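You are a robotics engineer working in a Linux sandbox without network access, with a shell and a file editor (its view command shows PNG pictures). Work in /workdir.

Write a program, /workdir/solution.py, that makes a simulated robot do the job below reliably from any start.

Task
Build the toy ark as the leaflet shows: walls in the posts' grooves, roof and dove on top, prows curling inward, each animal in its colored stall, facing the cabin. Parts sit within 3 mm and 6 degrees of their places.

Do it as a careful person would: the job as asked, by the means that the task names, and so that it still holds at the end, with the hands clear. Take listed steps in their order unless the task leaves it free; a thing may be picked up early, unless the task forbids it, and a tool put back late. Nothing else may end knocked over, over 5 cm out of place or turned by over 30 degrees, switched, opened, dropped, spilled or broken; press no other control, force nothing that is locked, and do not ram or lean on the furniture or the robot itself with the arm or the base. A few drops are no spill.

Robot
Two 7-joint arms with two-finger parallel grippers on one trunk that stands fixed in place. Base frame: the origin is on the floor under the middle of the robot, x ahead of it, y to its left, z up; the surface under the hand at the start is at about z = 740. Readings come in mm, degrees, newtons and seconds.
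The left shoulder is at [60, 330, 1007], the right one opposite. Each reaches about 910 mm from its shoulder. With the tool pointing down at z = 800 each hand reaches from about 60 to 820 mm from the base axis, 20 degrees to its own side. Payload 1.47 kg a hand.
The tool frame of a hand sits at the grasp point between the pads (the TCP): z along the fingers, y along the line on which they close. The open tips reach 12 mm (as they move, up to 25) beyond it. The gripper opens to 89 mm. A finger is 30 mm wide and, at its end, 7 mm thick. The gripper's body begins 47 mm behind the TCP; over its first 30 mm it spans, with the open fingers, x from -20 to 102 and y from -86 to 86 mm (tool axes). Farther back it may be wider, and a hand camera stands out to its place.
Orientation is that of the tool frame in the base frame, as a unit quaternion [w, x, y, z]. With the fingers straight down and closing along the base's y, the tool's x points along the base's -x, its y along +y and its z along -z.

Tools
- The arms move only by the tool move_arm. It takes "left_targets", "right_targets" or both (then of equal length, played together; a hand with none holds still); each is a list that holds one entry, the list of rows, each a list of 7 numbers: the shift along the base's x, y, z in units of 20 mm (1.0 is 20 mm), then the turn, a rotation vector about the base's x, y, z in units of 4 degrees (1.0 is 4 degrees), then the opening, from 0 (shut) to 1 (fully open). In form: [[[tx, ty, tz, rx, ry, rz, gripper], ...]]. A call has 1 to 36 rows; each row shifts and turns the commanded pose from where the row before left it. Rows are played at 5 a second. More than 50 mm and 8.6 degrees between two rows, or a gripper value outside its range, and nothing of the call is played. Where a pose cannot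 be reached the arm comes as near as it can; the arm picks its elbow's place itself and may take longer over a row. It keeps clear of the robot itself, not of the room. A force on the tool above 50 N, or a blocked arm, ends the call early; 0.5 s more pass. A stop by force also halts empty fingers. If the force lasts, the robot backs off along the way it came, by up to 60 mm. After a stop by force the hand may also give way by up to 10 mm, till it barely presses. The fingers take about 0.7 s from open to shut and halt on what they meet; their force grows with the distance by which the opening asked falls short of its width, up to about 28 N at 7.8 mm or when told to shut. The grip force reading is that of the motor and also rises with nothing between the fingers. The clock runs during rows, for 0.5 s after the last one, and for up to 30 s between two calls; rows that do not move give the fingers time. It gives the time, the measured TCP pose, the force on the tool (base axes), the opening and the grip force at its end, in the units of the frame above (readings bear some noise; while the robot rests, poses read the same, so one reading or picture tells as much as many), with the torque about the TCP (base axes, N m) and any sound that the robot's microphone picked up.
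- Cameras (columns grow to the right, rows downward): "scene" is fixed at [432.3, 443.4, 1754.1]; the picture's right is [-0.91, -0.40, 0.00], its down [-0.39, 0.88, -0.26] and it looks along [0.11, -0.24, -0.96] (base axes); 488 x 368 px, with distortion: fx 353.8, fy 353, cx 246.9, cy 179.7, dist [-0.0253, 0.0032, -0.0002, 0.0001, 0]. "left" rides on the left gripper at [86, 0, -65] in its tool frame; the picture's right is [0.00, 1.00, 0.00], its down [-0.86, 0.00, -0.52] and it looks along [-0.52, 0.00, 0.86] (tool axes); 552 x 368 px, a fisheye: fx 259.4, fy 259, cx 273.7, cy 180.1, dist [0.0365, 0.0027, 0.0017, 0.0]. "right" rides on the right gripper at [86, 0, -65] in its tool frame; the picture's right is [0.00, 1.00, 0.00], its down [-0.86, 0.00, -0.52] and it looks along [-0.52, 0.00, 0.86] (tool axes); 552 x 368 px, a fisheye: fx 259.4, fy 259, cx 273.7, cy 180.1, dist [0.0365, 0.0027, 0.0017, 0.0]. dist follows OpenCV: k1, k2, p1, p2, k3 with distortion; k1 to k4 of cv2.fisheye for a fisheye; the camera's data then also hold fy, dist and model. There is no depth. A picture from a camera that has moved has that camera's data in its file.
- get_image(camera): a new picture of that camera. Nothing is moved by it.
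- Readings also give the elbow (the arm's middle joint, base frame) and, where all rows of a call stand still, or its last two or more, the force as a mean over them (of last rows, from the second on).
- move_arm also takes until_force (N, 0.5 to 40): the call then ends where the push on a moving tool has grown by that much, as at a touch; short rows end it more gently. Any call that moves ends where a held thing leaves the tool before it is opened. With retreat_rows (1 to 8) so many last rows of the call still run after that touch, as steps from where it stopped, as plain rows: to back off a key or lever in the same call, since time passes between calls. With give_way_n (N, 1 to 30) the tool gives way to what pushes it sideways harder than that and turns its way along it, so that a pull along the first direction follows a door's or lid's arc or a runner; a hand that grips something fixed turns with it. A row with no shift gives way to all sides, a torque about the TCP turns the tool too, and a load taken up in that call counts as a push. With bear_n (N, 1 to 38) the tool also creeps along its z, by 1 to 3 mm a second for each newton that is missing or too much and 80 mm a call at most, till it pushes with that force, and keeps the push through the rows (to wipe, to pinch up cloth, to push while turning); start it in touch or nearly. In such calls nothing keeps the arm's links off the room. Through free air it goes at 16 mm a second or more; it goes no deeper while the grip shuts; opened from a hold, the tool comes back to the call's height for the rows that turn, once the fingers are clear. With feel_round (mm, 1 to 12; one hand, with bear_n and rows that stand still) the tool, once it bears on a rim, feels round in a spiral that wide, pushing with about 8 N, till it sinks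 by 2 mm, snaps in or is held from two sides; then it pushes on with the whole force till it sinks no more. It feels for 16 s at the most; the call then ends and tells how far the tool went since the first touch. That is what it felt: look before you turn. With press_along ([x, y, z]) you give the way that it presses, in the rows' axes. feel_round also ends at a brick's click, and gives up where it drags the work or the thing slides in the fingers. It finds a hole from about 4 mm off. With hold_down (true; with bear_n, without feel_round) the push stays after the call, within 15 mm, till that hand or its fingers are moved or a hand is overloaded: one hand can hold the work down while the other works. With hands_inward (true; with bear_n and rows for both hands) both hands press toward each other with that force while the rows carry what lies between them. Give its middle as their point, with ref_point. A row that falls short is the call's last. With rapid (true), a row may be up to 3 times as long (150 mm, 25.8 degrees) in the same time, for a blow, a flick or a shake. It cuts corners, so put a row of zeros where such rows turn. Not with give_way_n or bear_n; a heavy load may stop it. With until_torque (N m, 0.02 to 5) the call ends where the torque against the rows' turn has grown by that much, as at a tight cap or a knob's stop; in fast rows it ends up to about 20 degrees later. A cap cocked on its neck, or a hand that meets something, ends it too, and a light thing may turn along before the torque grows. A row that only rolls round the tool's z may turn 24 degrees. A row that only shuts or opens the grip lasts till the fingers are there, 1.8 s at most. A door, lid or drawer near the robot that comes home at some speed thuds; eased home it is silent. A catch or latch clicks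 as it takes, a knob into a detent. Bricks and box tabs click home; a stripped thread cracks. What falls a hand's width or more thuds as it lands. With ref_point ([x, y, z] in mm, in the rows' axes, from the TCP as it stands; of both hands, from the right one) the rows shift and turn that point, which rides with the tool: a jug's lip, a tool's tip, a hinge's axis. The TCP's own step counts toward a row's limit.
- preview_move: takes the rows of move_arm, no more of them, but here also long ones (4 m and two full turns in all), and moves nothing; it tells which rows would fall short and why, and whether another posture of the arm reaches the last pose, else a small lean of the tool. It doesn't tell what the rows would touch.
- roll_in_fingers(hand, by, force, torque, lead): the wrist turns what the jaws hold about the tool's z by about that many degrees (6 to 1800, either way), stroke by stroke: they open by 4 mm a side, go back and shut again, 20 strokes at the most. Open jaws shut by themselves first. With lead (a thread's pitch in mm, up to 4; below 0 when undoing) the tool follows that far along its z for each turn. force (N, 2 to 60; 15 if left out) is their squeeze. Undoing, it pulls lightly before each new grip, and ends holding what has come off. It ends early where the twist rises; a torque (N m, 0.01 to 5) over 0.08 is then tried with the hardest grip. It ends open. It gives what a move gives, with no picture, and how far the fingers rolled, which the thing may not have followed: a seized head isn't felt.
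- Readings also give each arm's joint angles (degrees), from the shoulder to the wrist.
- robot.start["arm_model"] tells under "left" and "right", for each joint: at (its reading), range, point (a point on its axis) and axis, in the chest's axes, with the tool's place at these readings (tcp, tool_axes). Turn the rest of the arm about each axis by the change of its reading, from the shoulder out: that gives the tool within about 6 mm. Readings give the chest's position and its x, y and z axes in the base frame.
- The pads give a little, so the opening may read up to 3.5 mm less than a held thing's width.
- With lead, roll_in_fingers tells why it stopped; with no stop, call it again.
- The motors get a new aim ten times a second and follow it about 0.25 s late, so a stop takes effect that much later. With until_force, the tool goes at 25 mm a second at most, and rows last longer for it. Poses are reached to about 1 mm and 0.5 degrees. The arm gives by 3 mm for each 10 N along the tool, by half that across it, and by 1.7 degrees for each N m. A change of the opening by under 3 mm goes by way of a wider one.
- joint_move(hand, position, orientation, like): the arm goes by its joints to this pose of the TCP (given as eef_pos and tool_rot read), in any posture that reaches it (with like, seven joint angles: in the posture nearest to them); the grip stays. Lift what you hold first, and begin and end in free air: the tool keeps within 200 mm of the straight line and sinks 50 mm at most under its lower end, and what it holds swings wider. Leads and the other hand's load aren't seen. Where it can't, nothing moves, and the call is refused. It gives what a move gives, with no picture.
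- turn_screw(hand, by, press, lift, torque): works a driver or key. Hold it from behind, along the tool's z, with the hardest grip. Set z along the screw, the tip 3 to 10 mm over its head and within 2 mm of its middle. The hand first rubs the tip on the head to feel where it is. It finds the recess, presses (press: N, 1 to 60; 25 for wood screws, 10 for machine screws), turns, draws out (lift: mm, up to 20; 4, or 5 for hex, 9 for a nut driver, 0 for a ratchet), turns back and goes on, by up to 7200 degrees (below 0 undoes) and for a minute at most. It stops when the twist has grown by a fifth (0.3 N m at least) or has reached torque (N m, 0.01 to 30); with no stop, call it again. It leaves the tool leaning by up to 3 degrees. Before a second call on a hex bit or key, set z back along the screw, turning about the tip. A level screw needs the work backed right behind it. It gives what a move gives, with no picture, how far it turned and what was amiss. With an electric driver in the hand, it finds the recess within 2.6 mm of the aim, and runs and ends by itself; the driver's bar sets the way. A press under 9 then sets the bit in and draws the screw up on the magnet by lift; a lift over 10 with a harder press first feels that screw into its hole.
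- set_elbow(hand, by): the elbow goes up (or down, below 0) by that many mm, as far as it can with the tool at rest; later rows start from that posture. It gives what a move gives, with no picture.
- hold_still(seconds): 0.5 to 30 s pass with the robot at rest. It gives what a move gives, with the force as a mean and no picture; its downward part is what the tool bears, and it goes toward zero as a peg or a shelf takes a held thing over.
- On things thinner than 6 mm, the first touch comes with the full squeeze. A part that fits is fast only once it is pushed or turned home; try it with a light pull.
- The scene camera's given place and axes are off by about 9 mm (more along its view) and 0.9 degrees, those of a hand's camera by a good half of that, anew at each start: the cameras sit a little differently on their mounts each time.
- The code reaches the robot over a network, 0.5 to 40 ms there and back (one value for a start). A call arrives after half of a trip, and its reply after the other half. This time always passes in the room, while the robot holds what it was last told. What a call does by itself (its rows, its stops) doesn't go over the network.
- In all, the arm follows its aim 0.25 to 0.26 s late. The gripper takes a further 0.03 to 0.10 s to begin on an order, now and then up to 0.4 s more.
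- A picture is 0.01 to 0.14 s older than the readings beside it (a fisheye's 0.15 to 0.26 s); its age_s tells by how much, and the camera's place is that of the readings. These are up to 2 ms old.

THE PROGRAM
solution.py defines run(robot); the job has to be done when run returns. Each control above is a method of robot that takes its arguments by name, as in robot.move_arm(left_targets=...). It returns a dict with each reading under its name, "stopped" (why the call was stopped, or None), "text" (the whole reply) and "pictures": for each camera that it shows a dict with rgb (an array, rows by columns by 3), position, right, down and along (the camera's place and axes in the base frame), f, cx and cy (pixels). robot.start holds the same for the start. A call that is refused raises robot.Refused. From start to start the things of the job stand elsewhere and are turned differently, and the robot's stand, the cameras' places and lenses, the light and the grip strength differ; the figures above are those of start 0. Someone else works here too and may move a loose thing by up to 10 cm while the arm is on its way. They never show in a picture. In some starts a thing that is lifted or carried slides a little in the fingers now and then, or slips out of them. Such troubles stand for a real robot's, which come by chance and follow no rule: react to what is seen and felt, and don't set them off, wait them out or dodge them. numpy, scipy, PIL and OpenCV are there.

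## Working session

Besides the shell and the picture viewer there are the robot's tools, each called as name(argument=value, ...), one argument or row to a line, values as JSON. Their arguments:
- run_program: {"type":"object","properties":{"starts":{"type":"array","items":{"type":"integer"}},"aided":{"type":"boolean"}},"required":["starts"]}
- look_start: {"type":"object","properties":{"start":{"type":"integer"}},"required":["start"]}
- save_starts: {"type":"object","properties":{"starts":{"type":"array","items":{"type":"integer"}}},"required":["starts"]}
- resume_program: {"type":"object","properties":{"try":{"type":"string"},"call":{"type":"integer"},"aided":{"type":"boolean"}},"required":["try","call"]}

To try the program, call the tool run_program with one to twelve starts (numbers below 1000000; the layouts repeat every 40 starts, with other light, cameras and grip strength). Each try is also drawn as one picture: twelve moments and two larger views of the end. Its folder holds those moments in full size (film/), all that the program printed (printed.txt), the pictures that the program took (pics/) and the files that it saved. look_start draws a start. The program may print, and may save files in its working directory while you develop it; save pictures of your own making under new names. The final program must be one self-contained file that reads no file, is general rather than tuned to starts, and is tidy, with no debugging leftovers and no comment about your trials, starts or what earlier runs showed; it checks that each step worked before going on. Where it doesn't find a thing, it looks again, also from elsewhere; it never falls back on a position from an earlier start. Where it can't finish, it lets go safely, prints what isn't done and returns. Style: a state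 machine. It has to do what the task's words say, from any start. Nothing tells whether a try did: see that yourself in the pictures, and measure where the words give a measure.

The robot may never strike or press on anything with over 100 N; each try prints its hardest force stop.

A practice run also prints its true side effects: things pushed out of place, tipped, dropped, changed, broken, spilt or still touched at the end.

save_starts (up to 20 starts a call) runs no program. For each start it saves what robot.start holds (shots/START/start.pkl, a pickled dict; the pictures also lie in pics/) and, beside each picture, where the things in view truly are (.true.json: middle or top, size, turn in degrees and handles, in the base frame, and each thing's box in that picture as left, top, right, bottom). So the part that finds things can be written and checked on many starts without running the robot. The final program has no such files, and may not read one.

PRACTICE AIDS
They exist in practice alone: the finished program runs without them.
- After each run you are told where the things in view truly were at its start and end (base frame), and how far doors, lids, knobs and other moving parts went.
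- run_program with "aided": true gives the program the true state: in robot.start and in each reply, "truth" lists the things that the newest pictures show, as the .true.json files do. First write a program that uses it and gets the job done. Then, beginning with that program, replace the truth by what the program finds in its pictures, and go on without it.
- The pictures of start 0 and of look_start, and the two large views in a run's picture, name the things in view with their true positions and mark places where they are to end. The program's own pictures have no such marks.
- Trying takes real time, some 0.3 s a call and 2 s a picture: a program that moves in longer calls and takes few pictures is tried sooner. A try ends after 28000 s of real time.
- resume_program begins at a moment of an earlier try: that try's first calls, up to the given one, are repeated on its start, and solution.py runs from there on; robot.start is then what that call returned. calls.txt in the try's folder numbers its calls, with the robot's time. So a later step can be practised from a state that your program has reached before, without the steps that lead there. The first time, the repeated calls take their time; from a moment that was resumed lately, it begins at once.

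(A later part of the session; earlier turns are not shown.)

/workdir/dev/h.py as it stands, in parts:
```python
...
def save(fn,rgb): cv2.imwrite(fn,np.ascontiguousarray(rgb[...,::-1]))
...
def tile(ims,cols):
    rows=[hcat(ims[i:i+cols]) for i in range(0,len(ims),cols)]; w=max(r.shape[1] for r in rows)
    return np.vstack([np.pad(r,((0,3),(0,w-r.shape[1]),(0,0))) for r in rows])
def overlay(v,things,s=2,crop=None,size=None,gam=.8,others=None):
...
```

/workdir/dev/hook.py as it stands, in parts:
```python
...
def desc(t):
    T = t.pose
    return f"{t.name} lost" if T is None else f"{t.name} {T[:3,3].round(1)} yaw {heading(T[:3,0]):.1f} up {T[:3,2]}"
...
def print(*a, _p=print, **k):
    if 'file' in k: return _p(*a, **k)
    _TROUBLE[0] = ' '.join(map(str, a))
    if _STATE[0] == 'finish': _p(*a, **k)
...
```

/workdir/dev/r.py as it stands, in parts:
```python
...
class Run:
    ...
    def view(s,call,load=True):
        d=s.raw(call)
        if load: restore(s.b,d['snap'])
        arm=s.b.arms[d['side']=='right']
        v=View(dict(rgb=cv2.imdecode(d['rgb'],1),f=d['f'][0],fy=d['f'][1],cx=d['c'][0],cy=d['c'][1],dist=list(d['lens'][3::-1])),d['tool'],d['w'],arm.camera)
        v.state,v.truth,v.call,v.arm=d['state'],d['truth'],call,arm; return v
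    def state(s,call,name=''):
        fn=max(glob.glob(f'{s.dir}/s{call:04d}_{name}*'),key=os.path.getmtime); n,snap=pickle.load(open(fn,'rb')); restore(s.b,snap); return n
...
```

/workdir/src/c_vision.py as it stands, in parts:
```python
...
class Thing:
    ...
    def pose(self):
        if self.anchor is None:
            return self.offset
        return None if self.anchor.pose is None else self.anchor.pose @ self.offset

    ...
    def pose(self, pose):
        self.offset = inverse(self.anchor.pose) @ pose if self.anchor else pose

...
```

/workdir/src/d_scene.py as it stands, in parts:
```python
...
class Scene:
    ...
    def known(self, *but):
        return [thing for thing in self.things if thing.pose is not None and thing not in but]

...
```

```bash
cd /workdir && cat src/g_build.py
```

```text
# ------------------------------------------------------------------ the job

SWEEP = [(500, 400, 980, 180, 15), (640, 380, 980, 180, 35), (560, 330, 960, -90, 0), (430, 170, 960, -45, 0),
         (520, 60, 980, 90, 0), (620, 80, 980, 180, 35)]
DECK_VIEWS = [(90, 180, 0, 145), (130, -90, 0, 145), (20, 90, 0, 145), (60, 180, 30, 160)]
SEARCHES, MOVES_PER_JOB, LOOKS_PER_MOVE, SETBACKS = 3, 9, 4, 40


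class Builder:
    """The state machine: each state acts, checks what came of it and returns the next state."""

    def __init__(self, robot):
        self.robot, self.scene = robot, Scene()
        self.arms = [Arm(robot, side) for side in ("left", "right")]
        self.move = self.origin = None
        self.views, self.sought, self.moves = [], [], Counter()
        self.searches = self.looks = self.setbacks = self.inspections = 0

    def run(self):
        state = self.survey
        while state:
            state = self.step(state)

    def step(self, state):
        try:
            return state()
        except (Setback, self.robot.Refused) as trouble:
            print(f"{state.__name__}: {trouble}")
            self.setbacks += 1
            return None if self.setbacks > SETBACKS + 3 else self.finish if self.setbacks > SETBACKS else self.recover

    # -------------------------------------------------------------- helpers

    def held(self):
        return next((part for part in self.scene.parts if part.anchor in self.arms), None)

    def go(self, arm, goal, *then):
        """Take one arm to the goal, above everything, with the other one out of its way."""
        for mover, pose in [(other, other.parking) for other in self.arms if other is not arm] + [(arm, goal)]:
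            part = self.held()
            hang = length(carry(part.offset, part.model.corners)).max() if part and part.anchor is mover else 0
            if length((mover.aim - pose)[:3, 3]) > 1 or length(twist(mover.aim, pose)) > 1:
                mover.travel(pose, self.scene.top() + 35 + max(hang, 35), *(then if mover is arm else ()))

    def tour(self, arm, poses):
        """Pictures from those of the poses that the arm can take."""
        views = []
        for pose in poses:
            pose = arm.aloft(pose, self.scene.top() + (130 if self.held() else 40))
            if arm.reaches([pose]):
                self.go(arm, pose)
                views.append(arm.look())
        return views

    def sweep(self, arms):
        """Pictures of the whole table, from other places with each search."""
        back, swing = 25 * self.searches, 20 * self.searches
        return [view for arm in arms for view in self.tour(arm, [
            shift(x - back, y * arm.sign, z) @ down((yaw + swing) * arm.sign, lean) for x, y, z, yaw, lean in SWEEP])]

    def circle_round(self, arm, point):
        """Pictures of a spot from three sides."""
        return self.tour(arm, [shift(point[:2], self.scene.table + 200) @ down(yaw * arm.sign, lean)
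                               for yaw, lean in ((-80, 0), (180, 15), (80, 0))])

    def watch(self, arm, thing):
        """Look from where the arm is, and insist that the thing is still in its place."""
        view = arm.look()
        if not self.scene.confirm(thing, [view]):
            thing.lose()
        self.scene.notice_gaps(view)
        if thing.pose is None:
            raise Setback(f"the {thing.name} is not seen where it was")
        return view

    # -------------------------------------------------------------- finding things

    def survey(self):
        """Find the hull, adjust both cameras on its deck, and find everything else."""
        scene, hull = self.scene, self.scene.hull
        far = self.sweep(self.arms)
        table = np.array([(x, y, scene.table) for x in range(470, 800, 6) for y in range(-330, 330, 6)])
        for arm in self.arms:
            shown = [(view, table[view.shows(table, []) & (length(table - view.eye) < 450)])
                     for view in far if view.camera is arm.camera]
            arm.camera.learn_colours(np.vstack([view.colours(view.project(points)[None])[0] for view, points in shown]))
        scene.search([hull], far, DECK, 0.6)
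        if hull.pose is None:
            self.searches += 1
            return self.survey if self.searches < SEARCHES else self.finish
        calibrate(hull, far, [], (10, 7, 4))
        views = far + [view for arm in self.arms[::-1] for view in self.tour(arm, [
            shift(hull.pose[:2, 3] + (0, side * arm.sign), scene.table + height) @ down(yaw * arm.sign, lean)
            for side, yaw, lean, height in DECK_VIEWS])]
        calibrate(hull, views, [], COARSE)
        scene.table = hull.pose[2, 3]
        scene.search_fixtures(views)
        scene.search_parts(views)
        scene.map_table(views)
        self.views = views
        return self.choose

    def search(self):
        """Look for what is missing: first around where it was last seen, then all over the table."""
        scene, part = self.scene, self.held()
        arms = [part.anchor] if part else self.arms
        spots = [thing.last_seen for thing in scene.missing() if thing.last_seen is not None]
        if spots and not self.searches:
            self.views = self.circle_round(min(arms, key=lambda arm: length(arm.shoulder - spots[0])), spots[0])
        else:
            self.views = self.views[-20:] + self.sweep(arms)
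        self.searches += 1
        scene.search([scene.hull], self.views, DECK, 0.6)
        if scene.hull.pose is not None:
            if scene.missing([scene.leaflet, scene.rack, scene.holder]) and len(self.views) > 3:
                scene.search_fixtures(self.views)
            scene.search_parts(self.views)
        self.sought = scene.missing()
        return self.choose

    def inspect(self):
        """Look the work over from all sides; a part that does not sit right is taken up again."""
        scene = self.scene
        self.inspections += 1
        views = [view for arm in self.arms
                 for view in self.circle_round(arm, scene.hull.middle + 110 * arm.sign * Y)]
        if not scene.confirm(scene.hull, views):
            scene.hull.lose()
            return self.choose
        for part in scene.parts:
            near = best_views(views, part.middle, part.model.radius, scene.known(part), 4) if part.job else []
            if near and not scene.confirm(part, near, part.name in STALLS):
                part.lose()
        before = len(scene.open_jobs())
        scene.settle()
        return self.choose if scene.missing(scene.parts) or len(scene.open_jobs()) > before else self.finish

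    # -------------------------------------------------------------- moving things

    def choose(self):
        """Decide on the next move: for the first open job, in the leaflet's order, that can be done."""
        scene, planner = self.scene, Planner(self.scene, self.arms)
        if any(thing not in self.sought for thing in scene.missing()):
            self.sought, self.searches = scene.missing(), 0
        if scene.missing([scene.hull, *scene.parts]) and self.searches < SEARCHES:
            return self.search
        if scene.hull.pose is None:
            return self.finish
        scene.settle()
        if self.held():
            return self.replan
        for job in scene.ready_jobs():
            self.move = planner.next_move(job) if self.moves[job] < MOVES_PER_JOB else None
            if self.move:
                self.moves[job] += 1
                self.looks = 0
                return self.approach
        return self.inspect if self.inspections < SEARCHES else self.finish

    def approach(self):
        """Hover above the thing and make sure of its pose."""
        _, thing, arm, grasp, _, pull = self.move
        expected = Place(thing.pose)
        self.go(arm, shift(HOVER * Z) @ thing.pose @ grasp.tool, thing.pose @ grasp.tool)
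        arm.grip(grasp.opening)
        self.watch(arm, thing)
        if any(part not in self.sought for part in self.scene.missing()):
            return self.choose
        if not expected.holds(thing, 5, 10):
            return self.choose
        return self.pick if pull is None else self.drag

    def drag(self):
        _, thing, arm, grasp, _, pull = self.move
        hook = thing.pose @ grasp.tool
        arm.edge(shift(12 * Z) @ hook)
        if arm.steer(np.eye(4), hook, 1, 2, 3):
            if arm.pose[2, 3] > hook[2, 3] + 4:
                raise Setback(f"the finger did not get behind the edge of the {thing.name}")
            arm.glide(shift(2 * Z) @ arm.aim)
        arm.glide(shift(pull) @ arm.aim, 5, 12)
        arm.glide(shift(-3 * unit(pull)) @ arm.aim)
        arm.glide(arm.within_reach(shift(HOVER * Z) @ arm.aim))
        thing.lose()
        return self.choose

    def pick(self):
        _, part, arm, grasp, _, _ = self.move
        tool = part.pose @ grasp.tool
        arm.edge(shift(30 * Z) @ tool, 4)
        if arm.steer(np.eye(4), tool, 0.7, 5, 4):
            raise Setback(f"the hand met something on its way down to the {part.name}")
        arm.grip(0)
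        if abs(arm.width + 1 - grasp.width) > (2.5 if grasp.square else 8):
            raise Setback(f"the fingers closed to {arm.width:.0f} mm on the {part.name}, not {grasp.width:.0f}")
        error = inverse(tool) @ arm.pose
        self.origin = Place(part.pose, cost=1.0)
        part.anchor = arm
        part.offset = inverse(grasp.tool @ shift(error[:3, 3] * (X + Z)) @ turn(twist(np.eye(4), error) * Y))
        arm.edge(shift(HOVER * Z) @ arm.aim, 10)
        return self.transport

    def transport(self):
        _, part, arm, _, place, _ = self.move
        tool = place.pose @ inverse(part.offset)
        self.go(arm, shift(place.rise * Z) @ tool, tool)
        return self.align

    def align(self):
        """Above the place: see how the part lies in the fingers now, and where the place is."""
        _, part, arm, grasp, place, _ = self.move
        self.looks += 1
        view = self.watch(arm, place.anchor) if place.anchor in self.scene.parts + [self.scene.hull] else arm.look()
        if arm.width < 2.5:
            raise Setback(f"the {part.name} has left the fingers")
        if part.name not in WALLS:
            part.pose = shift(slippage(part, view) * Z) @ part.pose
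        held = grasp._replace(tool=inverse(part.offset))
        if place is not self.origin and not Planner(self.scene, self.arms).fits(arm, part, place, held, 0):
            return self.replan
        return self.insert

    def replan(self):
        """With a part in the hand: go on to its place if that still can be done, or else set it down."""
        _, part, arm, grasp, place, _ = self.move
        planner, held = Planner(self.scene, self.arms), grasp._replace(tool=inverse(part.offset))
        if self.looks >= LOOKS_PER_MOVE or not planner.fits(arm, part, place, held, 0):
            stops = sorted(planner.stops(part, ()), key=lambda stop: stop.cost)
            place = next((stop for stop in stops if planner.fits(arm, part, stop, held)), self.origin)
            self.move, self.looks = self.move._replace(place=place), 0
        return self.transport

    def sunk(self):
        """How far the held part's foot is below the rim of its place."""
        _, part, arm, _, place, _ = self.move
        if arm.width < 2.5:
            raise Setback(f"the {part.name} has left the fingers")
        return place.pose[2, 3] + place.depth - part.pose[2, 3]

    def insert(self):
        """Lower the part; where it meets the rim, feel for the opening."""
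        _, part, arm, _, place, _ = self.move
        rim, wall = shift(place.depth * Z) @ place.pose, part.name in WALLS
        for attempt in range(8 if wall else 2):
            miss = 0.3 * np.sqrt(attempt * self.looks) * turn(Z, 137.5 * attempt + 90 * self.looks)[:3, 0]
            touched = any(arm.steer(part.offset, shift(miss + height * Z) @ rim, gain)
                          for height, gain in ((12, 1), (5, 1), (2.5, 0.5))[bool(attempt):])
            touched = touched or arm.glide(shift(-7 * Z) @ arm.aim, 1.5, 2.5)
            if self.sunk() < -20:
                raise Setback(f"the {part.name} met something above its place")
            if self.sunk() < -1.5:
                part.pose = shift(self.sunk() * Z) @ part.pose
            for radius in () if wall or not place.depth else (1.0, 1.6, 2.2):
                if self.sunk() < 2.5:
                    arm.rub(radius, 2.5)
            if self.sunk() > min(2.5, place.depth - 2.5):
                return self.release if touched and not place.depth else self.press
            arm.glide(shift(6 * Z) @ arm.aim)
        return self.withdraw

    def press(self):
        """Take the part down till it bears; if that is short of its seat, ease it on."""
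        _, part, arm, _, place, _ = self.move
        for radius in (0.6, 1.2, 0):
            if not arm.glide(shift(min(self.sunk() - place.depth - 2, -2) * Z) @ arm.aim, 3, 2.5):
                arm.glide(shift(-14 * Z) @ arm.aim, 2, 2.5)
            if self.sunk() > place.depth - 1.3:
                break
            if radius:
                arm.rub(radius, 5)
        short = self.sunk() < place.depth - 2.8 and part.name not in WALLS
        return self.withdraw if short and self.looks < 2 else self.release

    def withdraw(self):
        _, _, arm, _, place, _ = self.move
        arm.glide(shift((place.rise - place.depth + self.sunk()) * Z) @ arm.aim)
        return self.align if self.looks < LOOKS_PER_MOVE else self.replan

    def release(self):
        """Let go, rise, and see that the part stays in its place."""
        _, part, arm, grasp, place, _ = self.move
        part.attach(None)
        part.pose, part.play = place.pose, IN_SLOT if place.anchor else ON_LEVEL
        arm.grip(grasp.opening)
        arm.edge(arm.within_reach(shift(HOVER * Z) @ arm.aim))
        self.watch(arm, part)
        return self.choose

    # -------------------------------------------------------------- trouble, and the end

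    def recover(self):
        """See what the hands hold, and back them away."""
        for arm in self.arms:
            arm.rest()
            arm.aim, part = arm.pose, self.held()
            if part and part.anchor is arm and arm.width < 2.5:
                part.lose()
            if not arm.opening and not (self.held() and part.anchor is arm):
                arm.grip(arm.width + 2 * GAP)
            if arm.pose[2, 3] < self.scene.top() + 30:
                arm.glide(arm.within_reach(shift(HOVER * Z) @ arm.aim), 5, 15)
        if self.views:
            return self.choose
        self.searches += 1
        return self.survey if self.searches < SEARCHES else self.finish

    def finish(self):
        part = self.held()
        if part:
            arm, tool = part.anchor, self.origin.pose @ inverse(part.offset)
            self.go(arm, shift(HOVER * Z) @ tool, tool)
            arm.glide(shift(-2 * Z) @ tool, 3, 3)
            part.attach(None)
            arm.grip(arm.width + 2 * GAP)
        self.go(self.arms[0], self.arms[0].parking)
        undone = Counter(job.name for job in self.scene.open_jobs())
        print("Not done: " + ", ".join(f"{count} x {name}" for name, count in undone.items()) if undone
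              else "The ark is built.")


def run(robot):
    Builder(robot).run()
```

```bash
cd /workdir && cat dev/hook.py dev/r.py dev/dry.py tools/sub.py tools/lg.sh tools/build.py; cat /tmp/v1.py /tmp/v2.py /tmp/s3.py; ls runs
```

```text
# ================================================================== dev hook
import os, pickle, time, sys, traceback
np.set_printoptions(precision=2, suppress=True, linewidth=200)
_LOG = open('log.txt', 'w', buffering=1)
_CLOCK = [0, 0]
def log(*a): print(f'[{_CLOCK[1]} {_CLOCK[0]:.0f}]', *a, file=_LOG)
def desc(t):
    T = t.pose
    return f"{t.name} lost" if T is None else f"{t.name} {T[:3,3].round(1)} yaw {heading(T[:3,0]):.1f} up {T[:3,2]}"
def dpose(A, B):
    D = inverse(A) @ B; return np.r_[D[:3, 3], twist(np.eye(4), D)]
NAMES = {'ark hull': 'hull', 'grooved post': 'post', 'ark roof': 'roof', 'curled prow': 'prow'}
def truedev(t):
    c = [x for x in _B[0].robot.truth or [] if NAMES.get(x['name'], x['name'].replace('wooden ', '')) == t.name]
    if not c or t.pose is None: return ''
    x = min(c, key=lambda x: length(x['centre'] - t.middle)); d = x['centre'] - t.middle
    return f"TRUE {d.round(1)} yaw {(x['yaw']-heading(t.pose[:3,0])+180)%360-180:.0f} tilt {x['tilt']}" if length(d) < 120 else ''
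class Spy:
    def __init__(s, r): s.r = r; s.start = r.start; s.Refused = r.Refused; s.truth = None
    def __getattr__(s, n):
        f = getattr(s.r, n)
        def g(**k):
            try: o = f(**k)
            except s.Refused as e: log('REFUSED', n, e); raise
            _CLOCK[1] += 1; _CLOCK[0] = o.get('clock', _CLOCK[0])
            if n == 'get_image': s.truth = o.get('truth')
            if o.get('stopped') and not k.get('until_force'): log('STOP', n, o['stopped'])
            t = o.get('text', '')
            for line in t.splitlines():
                if any(w in line for w in ('sound', 'reach', 'short', 'left the', 'slip')): log('TEXT', n, line[:200])
            return o
        return g
_look = Arm.look
def look(self):
    v = _look(self); v.call = _CLOCK[1]; v.side = self.side; v.width = self.width
    pickle.dump(dict(rgb=cv2.imencode('.png', v.rgb)[1], f=v.focal, c=v.centre, lens=v.lens, tool=v.tool, w=self.width, side=self.side, state=_STATE[0], truth=self.robot.truth, snap=snapshot(_B[0])), open(f'v{v.call:04d}.pkl', 'wb'))
    return v
Arm.look = look
_STATE, _B = [''], [None]
def _ref(b, x): return None if x is None else ('arm', b.arms.index(x)) if isinstance(x, Arm) else ('thing', b.scene.things.index(x))
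def _place(b, p): return p and (p.offset, _ref(b, p.anchor), p.depth, p.cost)
def snapshot(b):
    S, m = b.scene, b.move
    return dict(things=[(t.offset, _ref(b, t.anchor), t.job and JOBS.index(t.job), t.play, t.last_seen, t.model.name) for t in S.things], table=S.table,
                arms=[(a.aim, a.opening, a.camera.mount, a.pose, a.width) for a in b.arms], move=m and (m.cost, _ref(b, m.thing), _ref(b, m.arm), tuple(m.grasp), _place(b, m.place), m.pull),
                origin=_place(b, b.origin), moves={JOBS.index(j): n for j, n in b.moves.items()}, sought=[_ref(b, t) for t in b.sought],
                plain={k: v for k, v in vars(b).items() if isinstance(v, (int, float, str))})
def restore(b, s):
    S = b.scene
    get = lambda r: None if r is None else (b.arms if r[0] == 'arm' else S.things)[r[1]]
    place = lambda p: p and Place(p[0], get(p[1]), p[2], p[3])
    for t, (o, a, j, play, last, mn) in zip(S.things, s['things']):
        t.offset, t.anchor, t.job, t.play, t.last_seen, t.model = o, get(a), None if j is None else JOBS[j], play, last, MODELS[mn]
    S.table = s['table']
    for a, (aim, op, mount, pose, w) in zip(b.arms, s['arms']): a.aim, a.opening, a.camera.mount, a.pose, a.width = aim, op, mount, pose, w
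    m = s['move']; b.move = m and Move(m[0], get(m[1]), get(m[2]), Grasp(*m[3]), place(m[4]), m[5]); b.origin = place(s['origin'])
    b.moves = Counter({JOBS[j]: n for j, n in s['moves'].items()}); b.sought = [get(r) for r in s['sought']]; vars(b).update(s['plain'])
_step = Builder.step
def step(self, state):
    name = _STATE[0] = state.__name__; t = time.process_time(); m = self.move
    pickle.dump((name, snapshot(self)), open(f's{_CLOCK[1]:04d}_{name}.pkl', 'wb'))
    if name == 'approach':
        lean = lambda P: round(np.degrees(np.arccos(-(P @ m.grasp.tool)[2, 2].clip(-1, 1))))
        log('=====', m.arm.side, desc(m.thing), f'cost {m.cost:.1f} lean {lean(m.thing.pose)}', 'PULL' if m.place is None else f'{lean(m.place.pose)} -> {m.place.pose[:3,3].round(0)} {"STOP" if m.place.cost else ""}', 'tool', m.grasp.tool[:3, 3].round(0))
    elif name not in ('choose', 'pick', 'transport', 'align', 'insert', 'press', 'release'): log('state', name)
    if name == 'release':
        log('  seated at', dpose(m.place.pose, m.thing.pose), 'F', m.arm.force)
    nxt = _step(self, state)
    if nxt == self.recover: log('SETBACK in', name, _TROUBLE[0])
    if name in ('survey', 'search') or not os.path.exists('static.pkl'):
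        pickle.dump(dict(ev=[a.camera.evidence for a in self.arms], top=self.scene.tabletop, bare=self.scene.bare, start={k: v for k, v in self.robot.start.items() if k != 'pictures'}), open('static.pkl', 'wb'))
        log(name, f'cpu {time.process_time()-t:.0f}', 'missing', [x.name for x in self.scene.missing()])
    if name == 'survey':
        for x in self.scene.known(): log('   ', desc(x), f'{getattr(x,"merit",0):.2f}')
        log([dpose(NOMINAL_MOUNT, a.camera.mount) for a in self.arms])
    if name == 'pick' and m.thing.anchor: log('  picked w', m.arm.width, 'dev', dpose(m.grasp.tool, inverse(m.thing.offset)))
    if DEV.get('until') and DEV['until'](self, nxt): return None
    return nxt
Builder.step = step
_TROUBLE = ['']
def print(*a, _p=print, **k):
    if 'file' in k: return _p(*a, **k)
    _TROUBLE[0] = ' '.join(map(str, a))
    if _STATE[0] == 'finish': _p(*a, **k)
_judge, _confirm = Scene.judge, Scene.confirm
def judge(self, *a, **k):
    r = _judge(self, *a, **k); self.lastmerit = r[0]; return r
def confirm(self, thing, views, *a, **k):
    p = thing.pose; self.lastmerit = -9; r = _confirm(self, thing, views, *a, **k)
    log('  confirm', _STATE[0], thing.name, r, f'{self.lastmerit:.2f}', dpose(p, thing.pose), truedev(thing)); return r
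Scene.judge, Scene.confirm = judge, confirm
_slippage = slippage
def slippage(part, view):
    r = _slippage(part, view); log('  slippage', r, truedev(part)); return r
def _traced(name):
    f = getattr(Arm, name)
    def g(self, *a, **k):
        r = f(self, *a, **k); b = _B[0]
        if _STATE[0] in ('insert', 'press') and (name == 'rub' or r or len(a) > 1 and a[1] in (1.5, 2, 3)):
            m = b.move; log('     ', name, a[0] if name == 'rub' else r, dpose(shift(m.place.depth * Z) @ m.place.pose, m.thing.pose), self.force)
        return r
    setattr(Arm, name, g)
_traced('rub'); _traced('glide')
def run(robot):
    spy = Spy(robot); state = 'survey'
    if DEV.get('resume'):
        folder, call = DEV['resume']; folder = '/workdir/runs/' + folder
        st = pickle.load(open(folder + '/static.pkl', 'rb')); spy.start = {**st['start'], **{k: v for k, v in robot.start.items() if k.startswith(('left_', 'right_'))}}
    b = _B[0] = Builder(spy)
    if DEV.get('resume'):
        fn = max((f for f in os.listdir(folder) if f.startswith(f's{call:04d}_{DEV.get("state","")}')), key=lambda f: os.path.getmtime(folder + '/' + f))
        state, snap = pickle.load(open(folder + '/' + fn, 'rb')); restore(b, snap); _CLOCK[1] = call
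        for a, e in zip(b.arms, st['ev']): a.camera.evidence = e
        b.scene.tabletop, b.scene.bare = st['top'], st['bare']
    state = getattr(b, state)
    try:
        if DEV.get('first'): DEV['first'](b)
        while state: state = b.step(state)
        if DEV.get('last'): DEV['last'](b)
    except Exception:
        log(traceback.format_exc()); raise
    log('END', [j.name for j in b.scene.open_jobs()], f'cpu {time.process_time():.0f}', 'MB', __import__('resource').getrusage(0).ru_maxrss // 1000, 'setbacks', b.setbacks)
# offline access to a run's pickles
import os,sys
os.environ["OMP_NUM_THREADS"]=os.environ["OPENBLAS_NUM_THREADS"]="1"
exec(open('/workdir/dev/h.py').read())
_h=open('/workdir/dev/hook.py').read()
exec(_h[_h.index('def dpose'):_h.index('class Spy')]); exec(_h[_h.index('def _ref'):_h.index('_step = ')])
class _R:
    Refused=RuntimeError
class Run:
    def __init__(s,name):
        s.dir=f'/workdir/runs/{name}'; s.st=pickle.load(open(s.dir+'/static.pkl','rb')); r=_R(); r.start=s.st['start']
        s.b=Builder(r); s.S=s.b.scene
        for a,e in zip(s.b.arms,s.st['ev']): a.camera.evidence=e
        s.S.tabletop,s.S.bare=s.st['top'],s.st['bare']
        s.calls=sorted(int(f[-8:-4]) for f in glob.glob(s.dir+'/v*.pkl'))
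    def raw(s,call): return pickle.load(open(f'{s.dir}/v{call:04d}.pkl','rb'))
    def view(s,call,load=True):
        d=s.raw(call)
        if load: restore(s.b,d['snap'])
        arm=s.b.arms[d['side']=='right']
        v=View(dict(rgb=cv2.imdecode(d['rgb'],1),f=d['f'][0],fy=d['f'][1],cx=d['c'][0],cy=d['c'][1],dist=list(d['lens'][3::-1])),d['tool'],d['w'],arm.camera)
        v.state,v.truth,v.call,v.arm=d['state'],d['truth'],call,arm; return v
    def state(s,call,name=''):
        fn=max(glob.glob(f'{s.dir}/s{call:04d}_{name}*'),key=os.path.getmtime); n,snap=pickle.load(open(fn,'rb')); restore(s.b,snap); return n
    def each(s,state):
        for c in s.calls:
            if s.raw(c)['state']==state: yield s.view(c)
def true_of(v,thing):
    c=[t for t in map(truth_thing,v.truth or []) if t and t.name==thing.name]
    c=[t for t in c if length(t.middle-thing.middle)<25]
    return min(c,key=lambda t:length(t.middle-thing.middle)) if c else None
exec(open('/workdir/dev/h.py').read())
if os.environ.get('HH'): HANDY_HULL=float(os.environ['HH'])
def fake_scene(st):
    if os.path.exists(f'/workdir/dev/scene{st}.pkl') and st not in(26,35):
        S,V=load_scene(st); S.map_table(V)
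        if not S.missing(): return S
    S=Scene(); rng=np.random.default_rng(st)
    for t in truth_of(st):
        x=[x for x in S.missing() if x.name==t.name][0]; x.pose=t.pose
    door=[x for x in S.parts if x.name=='door wall'][0]; pr=[x for x in S.parts if x.name=='prow']
    S.rack.pose=shift(door.pose[0,3],door.pose[1,3]+19,740); S.rack.model=MODELS['rack']
    S.holder.pose=shift((pr[0].pose[:2,3]+pr[1].pose[:2,3])/2,740)
    far=max([t.middle[0] for t in S.loose() if abs(t.middle[1]-S.hull.middle[1])<230]+[0])
    S.leaflet.pose=shift(max(S.hull.pose[0,3]+130,far+30),S.hull.pose[1,3],740)
    c=Layer.cells(); front=S.rack.pose[0,3]-265
    S.bare=np.minimum.reduce([c[:,0]-front,S.rack.pose[1,3]+100-c[:,1],c[:,1]-S.holder.pose[1,3]+70]).clip(0).reshape(Layer.SHAPE)
    for x in S.missing():
        while True:
            T=Thing(x.name,flat(rng.uniform(front+20,front+220),rng.uniform(S.holder.pose[1,3]-80,S.rack.pose[1,3]+40),740,rng.uniform(0,360)))
            if all(separation(T,o)>22 and length((T.middle-o.middle)[:2])>45 for o in S.known()) and (S.known()[0].model.distance(carry(inverse(S.hull.pose),T.middle[None]))>20) and all(o.model.distance(carry(inverse(o.pose),[T.pose[:3,3]+[0,0,12]]))[0]>20 for o in S.known()): break
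        x.pose=T.pose
    return S
def topview(S,fn):
    im=np.dstack([(S.bare*3).clip(0,60)]*3).astype('u1'); im=cv2.resize(im,None,fx=5,fy=5,interpolation=0)
    for t in S.known():
        for p in carry(t.pose,t.model.cloud): cv2.circle(im,tuple((p[:2]-Layer.CORNER).astype(int)[::-1].tolist()),1,COLS[t.model.paint].tolist())
    save(fn,im[::-1,::-1])
def why(S,arms,job):
    P=Planner(S,arms); print('WHY',job.name,desc(S.hull)); topview(S,'/workdir/view/a.png')
    for part in [p for p in S.loose() if p.name==job.name]:
        for seat in S.seats(job):
            st=Place(part.pose); sq=len(P.options(part,st,seat,True)[0])>0; G,c=P.options(part,st,seat,sq); a=P.rate(part,st,G); b=P.rate(part,seat,G)
            print(desc(part),'pick',np.isfinite(a).sum(1),a.min(1),'seat',np.isfinite(b).sum(1),b.min(1),'both',np.isfinite(c).sum(1),c.min(1))
            for r,k in list(zip(*np.unravel_index(np.argsort(c,None)[:4],c.shape))):
                if np.isfinite(c[r,k]):
                    for pl in (st,seat):
                        t=pl.pose@G[k].tool; J,ok=arms[r].posture([t,shift(0,0,pl.rise)@t],0); print('    ',r,c[r,k].round(1),t[:3,3],t[:3,2],J.round(0).tolist(),ok)
def dry(st,verbose=False):
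    S=fake_scene(st)
    for p in S.parts: p.play=IN_SLOT if p.name in WALLS+('prow',) else ON_LEVEL
    arms=[Arm(FakeRobot(st),s) for s in('left','right')]; out=[]; t=time.process_time(); x0=S.hull.pose[0,3]; n=0
    for job in JOBS:
        for k in range(12):
            if any(p.name in job.needs for p in S.loose()): out.append(f'SKIP:{job.name}'); break
            m=Planner(S,arms).next_move(job)
            if os.environ.get('WHY') and (m is None or k==4 and job.name!="post"): why(S,arms,job); return
            if m is None: out.append(f'FAIL:{job.name}'); break
            T=m.thing; lean=lambda P:round(np.degrees(np.arccos(-(P@m.grasp.tool)[2,2].clip(-1,1))))
            if m.pull is not None:
                hook=(T.pose@m.grasp.tool@[0,0,25,1])[:3]-T.middle; tq=np.cross(hook,m.pull)[2]; c2=(120 if T.name=='hull' else 45)**2; e=tq/length(m.pull)
                f=(1-6/length(m.pull))/(1+e*e/c2); new=moved(T.pose,T.middle,[(*m.pull[:2]*f,np.degrees(tq*f/c2))])[0]
                out.append(f'draw-{T.name[0]}{m.arm.side[0]}{lean(T.pose)}'); T.pose=new; continue
            txt=f'{T.name[:3]}{m.arm.side[0].upper()}{lean(T.pose)}/{lean(m.place.pose)}({m.cost:.0f})'+('' if m.grasp.square else 'ROUGH')
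            T.pose=m.place.pose; n+=1
            if not m.place.cost:
                T.job=job; T.attach(m.place.anchor)
                if verbose or m.cost>6: out.append(txt)
                break
            out.append('>'+txt+('@slot' if m.place.anchor else ''))
        else: out.append(f'LOOP:{job.name}')
    print(st,f'hull {x0:.0f}>{S.hull.pose[0,3]:.0f},{S.hull.pose[1,3]:.0f} n={n} {time.process_time()-t:.0f}s',' '.join(out),flush=True)
if __name__=='__main__':
    for st in map(int,sys.argv[1:]): dry(st,len(sys.argv)<4)
def sub(fn,a,b):
    fn='/workdir/src/'+[f for f in __import__('os').listdir('/workdir/src') if f.startswith(fn)][0] if len(fn)==1 else fn
    s=open(fn).read(); assert s.count(a)==1,(fn,a,s.count(a)); open(fn,'w').write(s.replace(a,b))
#!/bin/bash
# condensed log
grep -v "^\[[0-9 ]*\]     [a-z]" /workdir/runs/$1/log.txt | sed -E 's/ +/ /g; s/\[ /[/g; s/ \]/]/g; s/up \[-?0\. -?0\. 1\.\]//; s/ confirm / /' | cut -c1-${2:-150}
import sys,glob
src=''.join(open(f).read().rstrip('\n')+'\n\n' for f in sorted(glob.glob('/workdir/src/*.py'))).rstrip('\n')+'\n'
if sys.argv[1:2]!=['final']:
    src='import os\nos.environ["OMP_NUM_THREADS"]=os.environ["OPENBLAS_NUM_THREADS"]="1"\n'+src+open('/workdir/dev/hook.py').read()+'\nDEV={}\n'+(sys.argv[1] if len(sys.argv)>1 else '')+'\n'
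compile(src,'solution.py','exec'); open('/workdir/solution.py','w').write(src); print(len(src.splitlines()),'lines')
exec(open('/workdir/dev/r.py').read())
ims=[]
for a in sys.argv[1:]:
    name,call=a.split(':'); R=Run(name); v=R.view(int(call)); th=R.b.move.thing
    ims.append(overlay(v,[th] if th.pose is not None else [],s=1,others=R.S.known()))
save('/workdir/view/a.png',tile(ims,3 if len(ims)>4 else 2))
exec(open('/workdir/dev/r.py').read())
R=Run(sys.argv[1]); ims=[]; V=list(R.each(sys.argv[2]))[-6:]
th=min([p for p in R.S.known() if p.name==sys.argv[3]],key=lambda p:length(p.middle[:2]-np.array(eval(sys.argv[4]))))
for v in V:
    ims.append(overlay(v,[th],crop=th,size=400,others=R.S.known()))
    print(v.call,[ (t['centre'],t['tilt']) for t in v.truth if sys.argv[3] in t['name']])
save('/workdir/view/a.png',tile(ims,3))
exec(open('/workdir/dev/r.py').read())
for name in sys.argv[1:]:
    R=Run(name); n=0; miss=0
    for c in R.calls:
        d=R.raw(c)
        if d['state'] not in('align','release'): continue
        restore(R.b,d['snap']); part=R.b.move.thing; g=R.b.move.grasp
        if part.pose is None: continue
        T=[t for t in d['truth'] or [] if NAMES.get(t['name'],t['name'].replace('wooden ',''))==part.name and length(t['centre']-part.middle)<30]
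        n+=1
        if not T: miss+=1; continue
        t=min(T,key=lambda t:length(t['centre']-part.middle)); e=t['centre']-part.middle
        if t['tilt']>1 or length(e)>2.2:
            com=carry(inverse(g.tool),part.model.mass_centre); pad=carry(g.tool,[0,0,fingertip(g.width)-10])
            print(name,c,d['state'],part.name,'tilt',t['tilt'],'d',e.round(1),'pad',pad.round(0),'com',part.model.mass_centre.round(0),'lean %.0f'%np.degrees(np.arccos(-g.tool[2,2].clip(-1,1))),'w',d['w'])
    print(name,n,miss)
002_start1
004_start0
005_start0
005_start1
005_start2
006_start26
006_start35
007_start26
008_start26
009_start26
009_start35
010_start17
010_start26
010_start35
011_start17
012_start0
012_start1
012_start11
012_start22
012_start3
012_start30
012_start32
012_start7
013_start35
014_start26
015_start26
016_start26
017_start26
018_start26
019_start26
019_start35
020_start26
021_start26
022_start2
022_start26
022_start5
022_start9
023_start0
023_start1
023_start2
023_start24
023_start25
023_start31
023_start36
023_start39
023_start5
023_start6
023_start8
023_start9
```

View /workdir/start0/pics/000_scene.png

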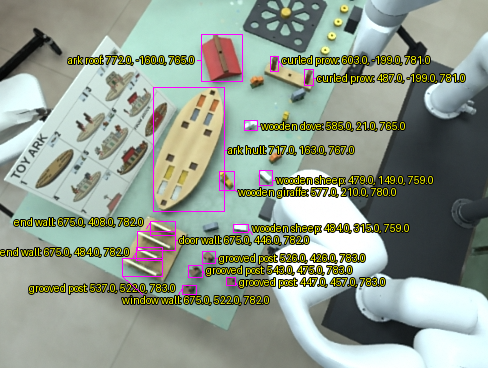

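```bash
cd /workdir && cat dev/h.py; ls runs/023_start9 | head -20; ls runs/023_start9/film; tools/lg.sh 023_start9 170 | tail -60
```

```text
import sys,pickle,time,json,glob,os
import numpy as np
np.set_printoptions(precision=2, suppress=True, linewidth=170)
for f in sorted(glob.glob('/workdir/src/*.py')): exec(compile(open(f).read(),f,'exec'))
class Cam(Camera):
    def __init__(s,c=None): s.mount=NOMINAL_MOUNT@nudge(np.array(c if c is not None else [0.]*6))
CAL={35:{'left':[-4.22,-1.88,-0.59,-0.05,0.17,0.68],'right':[-3.77,-6.02,-3.12,-0.25,0.21,0.01]},26:{'left':[1.56,-0.22,-12.15,0.21,0.44,0.06],'right':[2.02,0.88,14.48,-0.25,-0.23,-0.17]}}
def TT(p,R):
    T=shift(p); T[:3,:3]=R; return T
def loadviews(run,cams=None):
    V=[]
    for side in('left','right'):
        fn=f'/workdir/runs/{run}/{side}.pkl'
        if not os.path.exists(fn): continue
        cam=cams[side] if cams else Cam()
        for e in pickle.load(open(fn,'rb')):
            v=View(e['pic'],TT(e['p'],e['R']),e['w'],cam); v.tag=e['tag']; v.side=side; v.e=e; V.append(v)
    return V
def save(fn,rgb): cv2.imwrite(fn,np.ascontiguousarray(rgb[...,::-1]))
def hcat(ims):
    h=max(i.shape[0] for i in ims); return np.hstack([np.pad(i,((0,h-i.shape[0]),(0,3),(0,0))) for i in ims])
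def tile(ims,cols):
    rows=[hcat(ims[i:i+cols]) for i in range(0,len(ims),cols)]; w=max(r.shape[1] for r in rows)
    return np.vstack([np.pad(r,((0,3),(0,w-r.shape[1]),(0,0))) for r in rows])
def overlay(v,things,s=2,crop=None,size=None,gam=.8,others=None):
    x0,y0,x1,y1=0,0,*v.size
    if crop is not None:
        uv=v.project(carry(crop.pose,crop.model.cloud)); c=(uv.min(0)+uv.max(0))/2; r=(uv.max(0)-uv.min(0)).max()/2+8
        x0,y0=np.maximum(c-r,0).astype(int); x1,y1=np.minimum(c+r,v.size).astype(int)
        if x1-x0<5 or y1-y0<5: return np.zeros((10,10,3),'u1')
        s=size/(2*r)
    im=cv2.resize((255*(v.rgb[y0:y1,x0:x1]/255.)**gam).astype('u1'),None,fx=s,fy=s,interpolation=cv2.INTER_CUBIC)
    for t in things:
        if t.pose is None: continue
        P=carry(t.pose,t.model.edges[:,0]); ok=v.shows(P,[x for x in (others or things) if x.pose is not None],.6)
        for u in (v.project(P[ok])+.5-[x0,y0])*s-.5: cv2.circle(im,tuple((u*16).astype(int)),10 if s<3 else 18,(255,0,255),-1,cv2.LINE_AA,4)
    return im
def mountvec(c):
    D=inverse(NOMINAL_MOUNT)@c.mount; return np.r_[D[:3,3],Rotation.from_matrix(D[:3,:3]).as_rotvec(degrees=True)]
NAMES={'ark hull':'hull','grooved post':'post','ark roof':'roof','curled prow':'prow'}
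def truth_thing(t):
    n=NAMES.get(t['name'],t['name'].replace('wooden ',''))
    if n not in MODELS: return None
    th=Thing(n); m=th.model.middle
    th.pose=flat(*t['centre'],t['yaw'])@shift(-m)
    if t['tilt']<3: th.pose[2,3]=t['foot_top_z'][0]
    th.tilt=t['tilt']; return th
def truth_of(start): return [x for x in map(truth_thing,json.load(open(f'/workdir/shots/{start%40}/pics/000_scene.true.json'))['things']) if x]
def desc(t):
    T=t.pose; return f"{t.name} {T[:3,3]} yaw {heading(T[:3,0]):.1f} up {T[:3,2]}"
def runcams(st):
    c,H=pickle.load(open('/workdir/dev/cal.pkl','rb'))[st]; return {k:Cam(v) for k,v in c.items()},H
def rays_of(v,uv):
    m=(np.asarray(uv,float)-v.centre)/v.focal; d=length(m)+1e-9; t=d.copy()
    for _ in range(8): t=d/np.polyval(v.lens,t*t)
    return np.c_[m*(np.sin(t)/d)[:,None],np.cos(t)]@v.pose[:3,:3].T
RUNS={35:['006_start35','010_start35'],26:['006_start26','010_start26'],**{s:[f'012_start{s}'] for s in (0,1,3,7,11,22,30,32)}}

def learn(V):
    P=np.array([(x,y,740.) for x in range(470,800,6) for y in range(-330,330,6)])
    for c in {id(v.camera):v.camera for v in V}.values():
        c.learn_colours(np.vstack([v.colours(v.project(P[v.shows(P,[])&(length(P-v.eye)<450)])[None])[0] for v in V if v.camera is c and v.tag in('survey','hull')]))
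COLS=np.array([(150,220,150),(220,180,120),(120,60,30),(250,240,200),(255,0,0),(255,140,0),(230,230,0),(120,120,170),(255,255,255),(0,130,0),(0,80,255)])
def labels(v):
    E=v.camera.evidence[:,v.codes].astype('f4'); return (COLS[E.argmax(0)]*E.max(0).clip(0,1)[...,None]).astype('u1')

def fit_shape(build,p0,cases,spread,pspread,spans=(6,4,3,2,1.5,1.5,1.5),noise=.4):
    """cases: list of (thing, views, others); build(p)->Model"""
    p=np.array(p0,float); n=len(p); drift=np.zeros(n+6*len(cases)); sp=np.r_[spread,np.tile(pspread,len(cases))]
    for span in spans:
        M=build(p); D=[]
        for k in range(n):
            for eps in (1e-3,-1e-3,1e-4):
                q=p.copy(); q[k]+=eps; M2=build(q)
                if M2.edges.shape==M.edges.shape: break
            D.append((M2.edges[:,0]-M.edges[:,0])/eps if M2.edges.shape==M.edges.shape else 0*M.edges[:,0])
        D=np.array(D); J=[];O=[];tot=0
        for c,(t,views,others) in enumerate(cases):
            t.model=M
            for v in views:
                m,idx,cnt=match_edges(v,t,others,span); tot+=cnt
                j=np.zeros((len(m),len(drift)))
                j[:,:n]=np.einsum('kij,ij->ik',D[:,idx]@t.pose[:3,:3].T,m[:,3:6])*m[:,7:]
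                j[:,n+6*c:n+6*c+6]=levers(m,shift(t.pose[:3,3])); J.append(j); O.append(m[:,6]*m[:,7])
        J=np.vstack(J);O=np.concatenate(O)
        step=solve(J,O,sp,drift,noise*span); I=np.eye(len(sp)); drift+=step; p+=step[:n]
        for c,(t,_,_) in enumerate(cases):
            f=shift(t.pose[:3,3]); t.pose=f@nudge(step[n+6*c:n+6*c+6])@inverse(f)@t.pose
    M=build(p)
    for t,_,_ in cases: t.model=M
    return p,np.sqrt(np.diag(np.linalg.inv(I)))[:n],(np.abs(O-J@step)<.7).sum()/tot
def rectify(v,o,a,b,ra,rb,res=.2,step=10,gam=.8):
    A,B=np.meshgrid(np.arange(ra[0],ra[1],res),np.arange(rb[1],rb[0],-res))
    im=v.colours(v.project(np.asarray(o,float)+A[...,None]*a+B[...,None]*b)).clip(0,255); im=(255*(im/255.)**gam).astype('u1')
    for x in range(int(np.ceil(ra[0]/step))*step,int(ra[1]),step):
        c=int((x-ra[0])/res); im[::4,c]=(0,255,255); cv2.putText(im,str(x),(c+1,10),0,.33,(255,0,255),1)
    for y in range(int(np.ceil(rb[0]/step))*step,int(rb[1]),step):
        c=min(int((rb[1]-y)/res),len(im)-1); im[c,::4]=(0,255,255); cv2.putText(im,str(y),(1,c-1),0,.33,(255,0,255),1)
    return im
class FakeRobot:
    def __init__(s,st): s.start=pickle.load(open(f'/workdir/shots/{st%40}/start.pkl','rb'))
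def load_scene(st):
    th,c=pickle.load(open(f'/workdir/dev/scene{st}.pkl','rb')); cams={k:Cam(v) for k,v in c.items()}
    V=sum([loadviews(r,cams) for r in RUNS[st]],[]); learn(V); S=Scene()
    for n,p in th: [t for t in S.missing() if t.name==n][0].pose=p
    S.rack.model=MODELS['rack']; S.table=S.hull.pose[2,3]
    if os.path.exists(f'/workdir/dev/top{st}.pkl'): S.tabletop=pickle.load(open(f'/workdir/dev/top{st}.pkl','rb'))
    return S,V
calls.txt
film
film.png
log.txt
pics
printed.txt
s0000_survey.pkl
s0078_approach.pkl
s0078_choose.pkl
s0084_pick.pkl
s0088_transport.pkl
s0092_align.pkl
s0094_insert.pkl
s0098_press.pkl
s0101_release.pkl
s0105_approach.pkl
s0105_choose.pkl
s0111_pick.pkl
s0115_transport.pkl
s0118_align.pkl
00_0s.png
01_37s.png
02_77s.png
03_139s.png
04_200s.png
05_277s.png
06_346s.png
07_478s.png
08_660s.png
09_814s.png
10_952s.png
11_1063s.png
[504 882] glide True [0.36 0.11 -13.71 0.08 -0.05 0.05] [0.4 0.7 0.5]
[504 882] seated at [0.36 0.11 0.29 0.08 -0.05 0.05] F [0.4 0.7 0.5]
[508 887] release prow True 1.83 [-0.08 0.09 0. -0.24 -0.33 0.22] TRUE [-0.1 -0. 1.1] yaw 1 tilt 0
[508 887] ===== left prow [602.8 -295.7 745.5] yaw -90.1 up [0. 0.01 1.] cost 8.4 lean 45 45 -> [678. 229. 780.] tool [-10. -0. 69.]
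[515 899] approach prow True 1.92 [-0.16 0.02 -0. 0.14 -0.38 0.06] TRUE [0.2 -0.3 1.1] yaw -0 tilt 0
[519 907] picked w 14.0 dev [0.42 -0. -1.24 0. 0.36 -0.]
[520 909] REFUSED joint_move it found no way there; nothing moved
[525 919] align hull True 1.19 [-0.01 0.93 -0. -0. 0. 0.48] TRUE [-0.6 -0.3 0.5] yaw -1 tilt 0
[525 919] slippage 0.0 TRUE [0.5 0.2 1.] yaw -0 tilt 1
[529 924] glide True [0.35 -0.07 -1.14 0.03 -0.15 -0.06] [0. 0.5 0.5]
[530 927] rub 1.0 [0.27 0.02 -6.77 0.19 -0.01 0.01] [-0.8 2. 0.7]
[531 928] glide True [0.29 0.42 -13.77 0.19 -0.01 0.01] [0.7 2.5 1.7]
[531 928] seated at [0.29 0.42 0.23 0.19 -0.01 0.01] F [0.7 2.5 1.7]
[535 934] release prow True 1.76 [-0.09 0.05 -0. -0.24 -0.3 -0.06] TRUE [0.4 0.5 1.1] yaw -1 tilt 0
[535 934] ===== right roof [873.1 -229.8 739.5] yaw -52.8  cost 2.8 lean 42 PULL tool [-40. 17. 67.]
[542 950] approach roof True 1.83 [0.13 -0.57 -0. 0. 0. 0.15] TRUE [0.3 0.3 0.5] yaw -0 tilt 0
[542 950] state drag
[547 959] state search
[557 973] search cpu 2 missing []
[557 973] state inspect
[577 1004] inspect hull True 1.63 [0.11 -0.93 0. 0. 0. -0.35] TRUE [0.3 -0.2 0.5] yaw -0 tilt 0
[577 1004] inspect post True 1.64 [-0.43 -0.98 0.12 -0.03 -0.2 0.02] TRUE [-0.6 0. 0.4] yaw 0 tilt 0
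[577 1004] inspect post True 1.51 [-0.59 -0.2 0.04 0.45 -0.02 90.07] TRUE [-0.4 0.1 0.5] yaw -90 tilt 0
[577 1004] inspect post True 1.70 [0.5 0.93 0.09 0.64 -0.38 -0.36] TRUE [-0.3 0.4 0.5] yaw -0 tilt 0
[577 1004] inspect post True 1.77 [0.76 -0.29 0.2 0.01 -0.23 0.26] TRUE [-0.4 0.4 0.3] yaw 0 tilt 0
[577 1004] inspect door wall True 1.49 [-0.51 -0.32 0.08 -0.21 -0.36 0.45] TRUE [0.3 0.8 0.9] yaw -1 tilt 0
[577 1004] inspect window wall True 1.50 [-0.24 0.32 0.1 0.18 0.07 -0.18] TRUE [-0.7 1. 0.9] yaw 0 tilt 0
[577 1004] inspect end wall True 1.39 [-0.35 0.52 0.1 -0.39 -0.89 -0.73] TRUE [1. -0.3 0.9] yaw 0 tilt 0
[577 1004] inspect end wall True 1.21 [0.02 0. 0.17 -0.56 -0.03 -0.4] TRUE [0.9 0.7 0.8] yaw -0 tilt 0
[577 1004] inspect elephant True 1.20 [-0.18 0.56 -0.02 0.23 0.38 -0.08] 
[577 1004] inspect elephant True 1.37 [-0.74 -0.73 0. -0.59 0.94 0.11] 
[577 1004] inspect giraffe True 1.48 [0.32 0.21 -0.08 0.66 0.18 0.] TRUE [40.8 1.9 0.1] yaw 1 tilt 0
[577 1004] inspect giraffe True 1.40 [-0.96 -0.46 -0.07 -0.04 0.76 0.] TRUE [-0.1 -0.2 0.] yaw 0 tilt 0
[577 1004] inspect lion True 1.44 [0.88 0.29 0.09 -0.55 0.3 -0.18] 
[577 1004] inspect lion True 1.34 [-0.22 0.61 0.02 1.37 -1.13 0.61] 
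[577 1004] inspect sheep True 1.30 [-0.05 -0.42 -0.03 0.52 0.42 0.07] TRUE [0. -0.2 -0.] yaw 1 tilt 0
[577 1004] inspect sheep True 1.39 [-0.32 0.03 -0.04 -0.52 0.98 -0.06] TRUE [-0.5 0.1 0.] yaw -1 tilt 0
[577 1004] inspect prow True 1.66 [-0.01 0.17 0.1 0.46 0.08 -0.11] TRUE [-0.4 0.1 1.] yaw 1 tilt 0
[577 1004] inspect prow True 1.62 [0.13 0.02 -0.04 -0.23 0.36 0.2] TRUE [0.3 0.2 1.2] yaw -0 tilt 0
[577 1004] state inspect
[597 1050] inspect hull True 1.64 [0.03 0.07 -0. -0. 0. 0.08] TRUE [0.3 -0.1 0.5] yaw -0 tilt 0
[597 1050] inspect post True 1.65 [0.03 -0.18 0.19 -0.01 0.04 0.2] TRUE [-0.8 0.1 0.2] yaw 0 tilt 0
[597 1050] inspect post True 1.77 [-0.2 -0.02 0.15 0.1 0.18 0.51] TRUE [-0.3 0.3 0.3] yaw -1 tilt 0
[597 1050] inspect post True 1.78 [-0.12 -0.21 0.08 -0.08 0.19 -0.11] TRUE [-0.5 0.3 0.2] yaw 0 tilt 0
[597 1050] inspect door wall True 1.54 [-0.2 -0.09 0.07 -0.07 -0.16 0.04] TRUE [0.2 0.6 0.8] yaw -1 tilt 0
[597 1050] inspect window wall True 1.02 [-0.19 -0.07 -0. 0.01 -0.02 -0.15] TRUE [-0.6 0.8 0.9] yaw 0 tilt 0
[597 1050] inspect end wall True 1.42 [-0.05 -0.07 0.12 -0.04 -0.02 0.02] TRUE [1. -0.2 0.7] yaw 0 tilt 0
[597 1050] inspect end wall True 1.26 [0.12 0.03 0.13 -0.02 0.06 -0.09] TRUE [0.6 0.7 0.7] yaw -0 tilt 0
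[597 1050] inspect elephant True 1.16 [0.05 0.39 -0.03 0.36 0. 0.2] 
[597 1050] inspect elephant True 1.39 [-0.21 0.19 -0.03 -0.15 0.56 0.08] 
[597 1050] inspect giraffe True 1.50 [0.02 0.2 -0.11 0.05 0.02 -0.03] TRUE [40.7 2. 0.2] yaw 1 tilt 0
[597 1050] inspect giraffe True 1.40 [-0.12 -0.02 -0.11 -0.09 0.14 -0.2] TRUE [-0. -0.2 0.1] yaw 0 tilt 0
[597 1050] inspect lion True 1.47 [0.49 0.1 0.07 -0.19 -0.68 -0.2] 
[597 1050] inspect lion True 1.30 [-0.05 0.03 -0.01 -0.1 0.02 0.05] 
[597 1050] inspect sheep True 1.19 [-0.02 0.44 -0.03 0.66 -0.03 -0.2] TRUE [-0. -0.2 0.] yaw 1 tilt 0
[597 1050] inspect sheep True 1.35 [-0.18 0.58 -0.03 0.8 0.25 -0.27] TRUE [-0.6 -0. 0.1] yaw -0 tilt 0
[597 1050] inspect prow True 1.68 [-0.05 -0.1 0.04 0.08 0.1 -0.22] TRUE [-0.6 0.2 1.] yaw 1 tilt 0
[597 1050] inspect prow True 1.56 [-0.08 0.24 0.03 0.44 -0.03 0.06] TRUE [0.5 0.4 1.1] yaw -1 tilt 0
[597 1050] state finish
[598 1063] END ['post', 'roof', 'dove'] cpu 126 MB 203 setbacks 0
```

```bash
cd /workdir && sed -n 536,558p runs/023_start9/calls.txt | cut -c1-260; ls runs/023_start9/v05[45]*; cat > /tmp/a1.py <<'E'
exec(open('/workdir/dev/r.py').read())
R=Run('023_start9'); ims=[]
for c in [c for c in R.calls if 540<c<558]:
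    v=R.view(c); roof=[p for p in R.S.parts if p.name=='roof']
    print(c,[(t['centre'],t['yaw'],t['tilt']) for t in v.truth if 'roof' in t['name']], v.tool[:3,3],v.tool[:3,2])
    ims.append(overlay(v,R.S.known(),s=1))
save('/workdir/view/a.png',tile(ims,2))
R.state(542,'drag'); m=R.b.move; print(m.pull, (m.thing.pose@m.grasp.tool).round(2))
R.state(557,'choose'); print(desc([p for p in R.S.parts if p.name=='roof'][0]))
E
python /tmp/a1.py
```

```text
536 938.1 s move_arm
537 941.9 s joint_move
538 944.3 s joint_move
539 947.6 s move_arm
540 948.6 s move_arm
541 949.6 s hold_still
542 949.6 s get_image
543 952.5 s move_arm
544 954.4 s move_arm
545 957.1 s move_arm
546 957.8 s move_arm
547 958.9 s move_arm
548 960.0 s move_arm
549 964.0 s joint_move
550 965.1 s hold_still
551 965.1 s get_image
552 967.8 s joint_move
553 968.8 s hold_still
554 968.8 s get_image
555 971.8 s joint_move
556 972.8 s hold_still
557 972.8 s get_image
558 977.0 s joint_move
runs/023_start9/v0542.pkl
runs/023_start9/v0551.pkl
runs/023_start9/v0554.pkl
runs/023_start9/v0557.pkl
542 [([873.0, -230.0, 765.0], -53.0, 0)] [ 861.3 -187.5  871.6] [ 0.53  0.41 -0.74]
551 [([914.0, -293.0, 765.0], -55.0, 0)] [ 745.8 -246.1  939.6] [ 0.  0. -1.]
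554 [([914.0, -293.0, 765.0], -55.0, 0)] [ 809.3 -238.6  939.6] [ 0.26  0.   -0.97]
557 [([914.0, -293.0, 765.0], -55.0, 0)] [ 745.5 -245.5  939.3] [ 0. -0. -1.]
[-41.39 -31.47   0.  ] [[   0.59    0.61    0.53  862.09]
 [   0.45   -0.79    0.41 -188.07]
 [   0.67   -0.     -0.74  806.03]
 [   0.      0.      0.      1.  ]]
roof [ 913.35 -292.66  739.53] yaw -55.3 up [0. 0. 1.]
```

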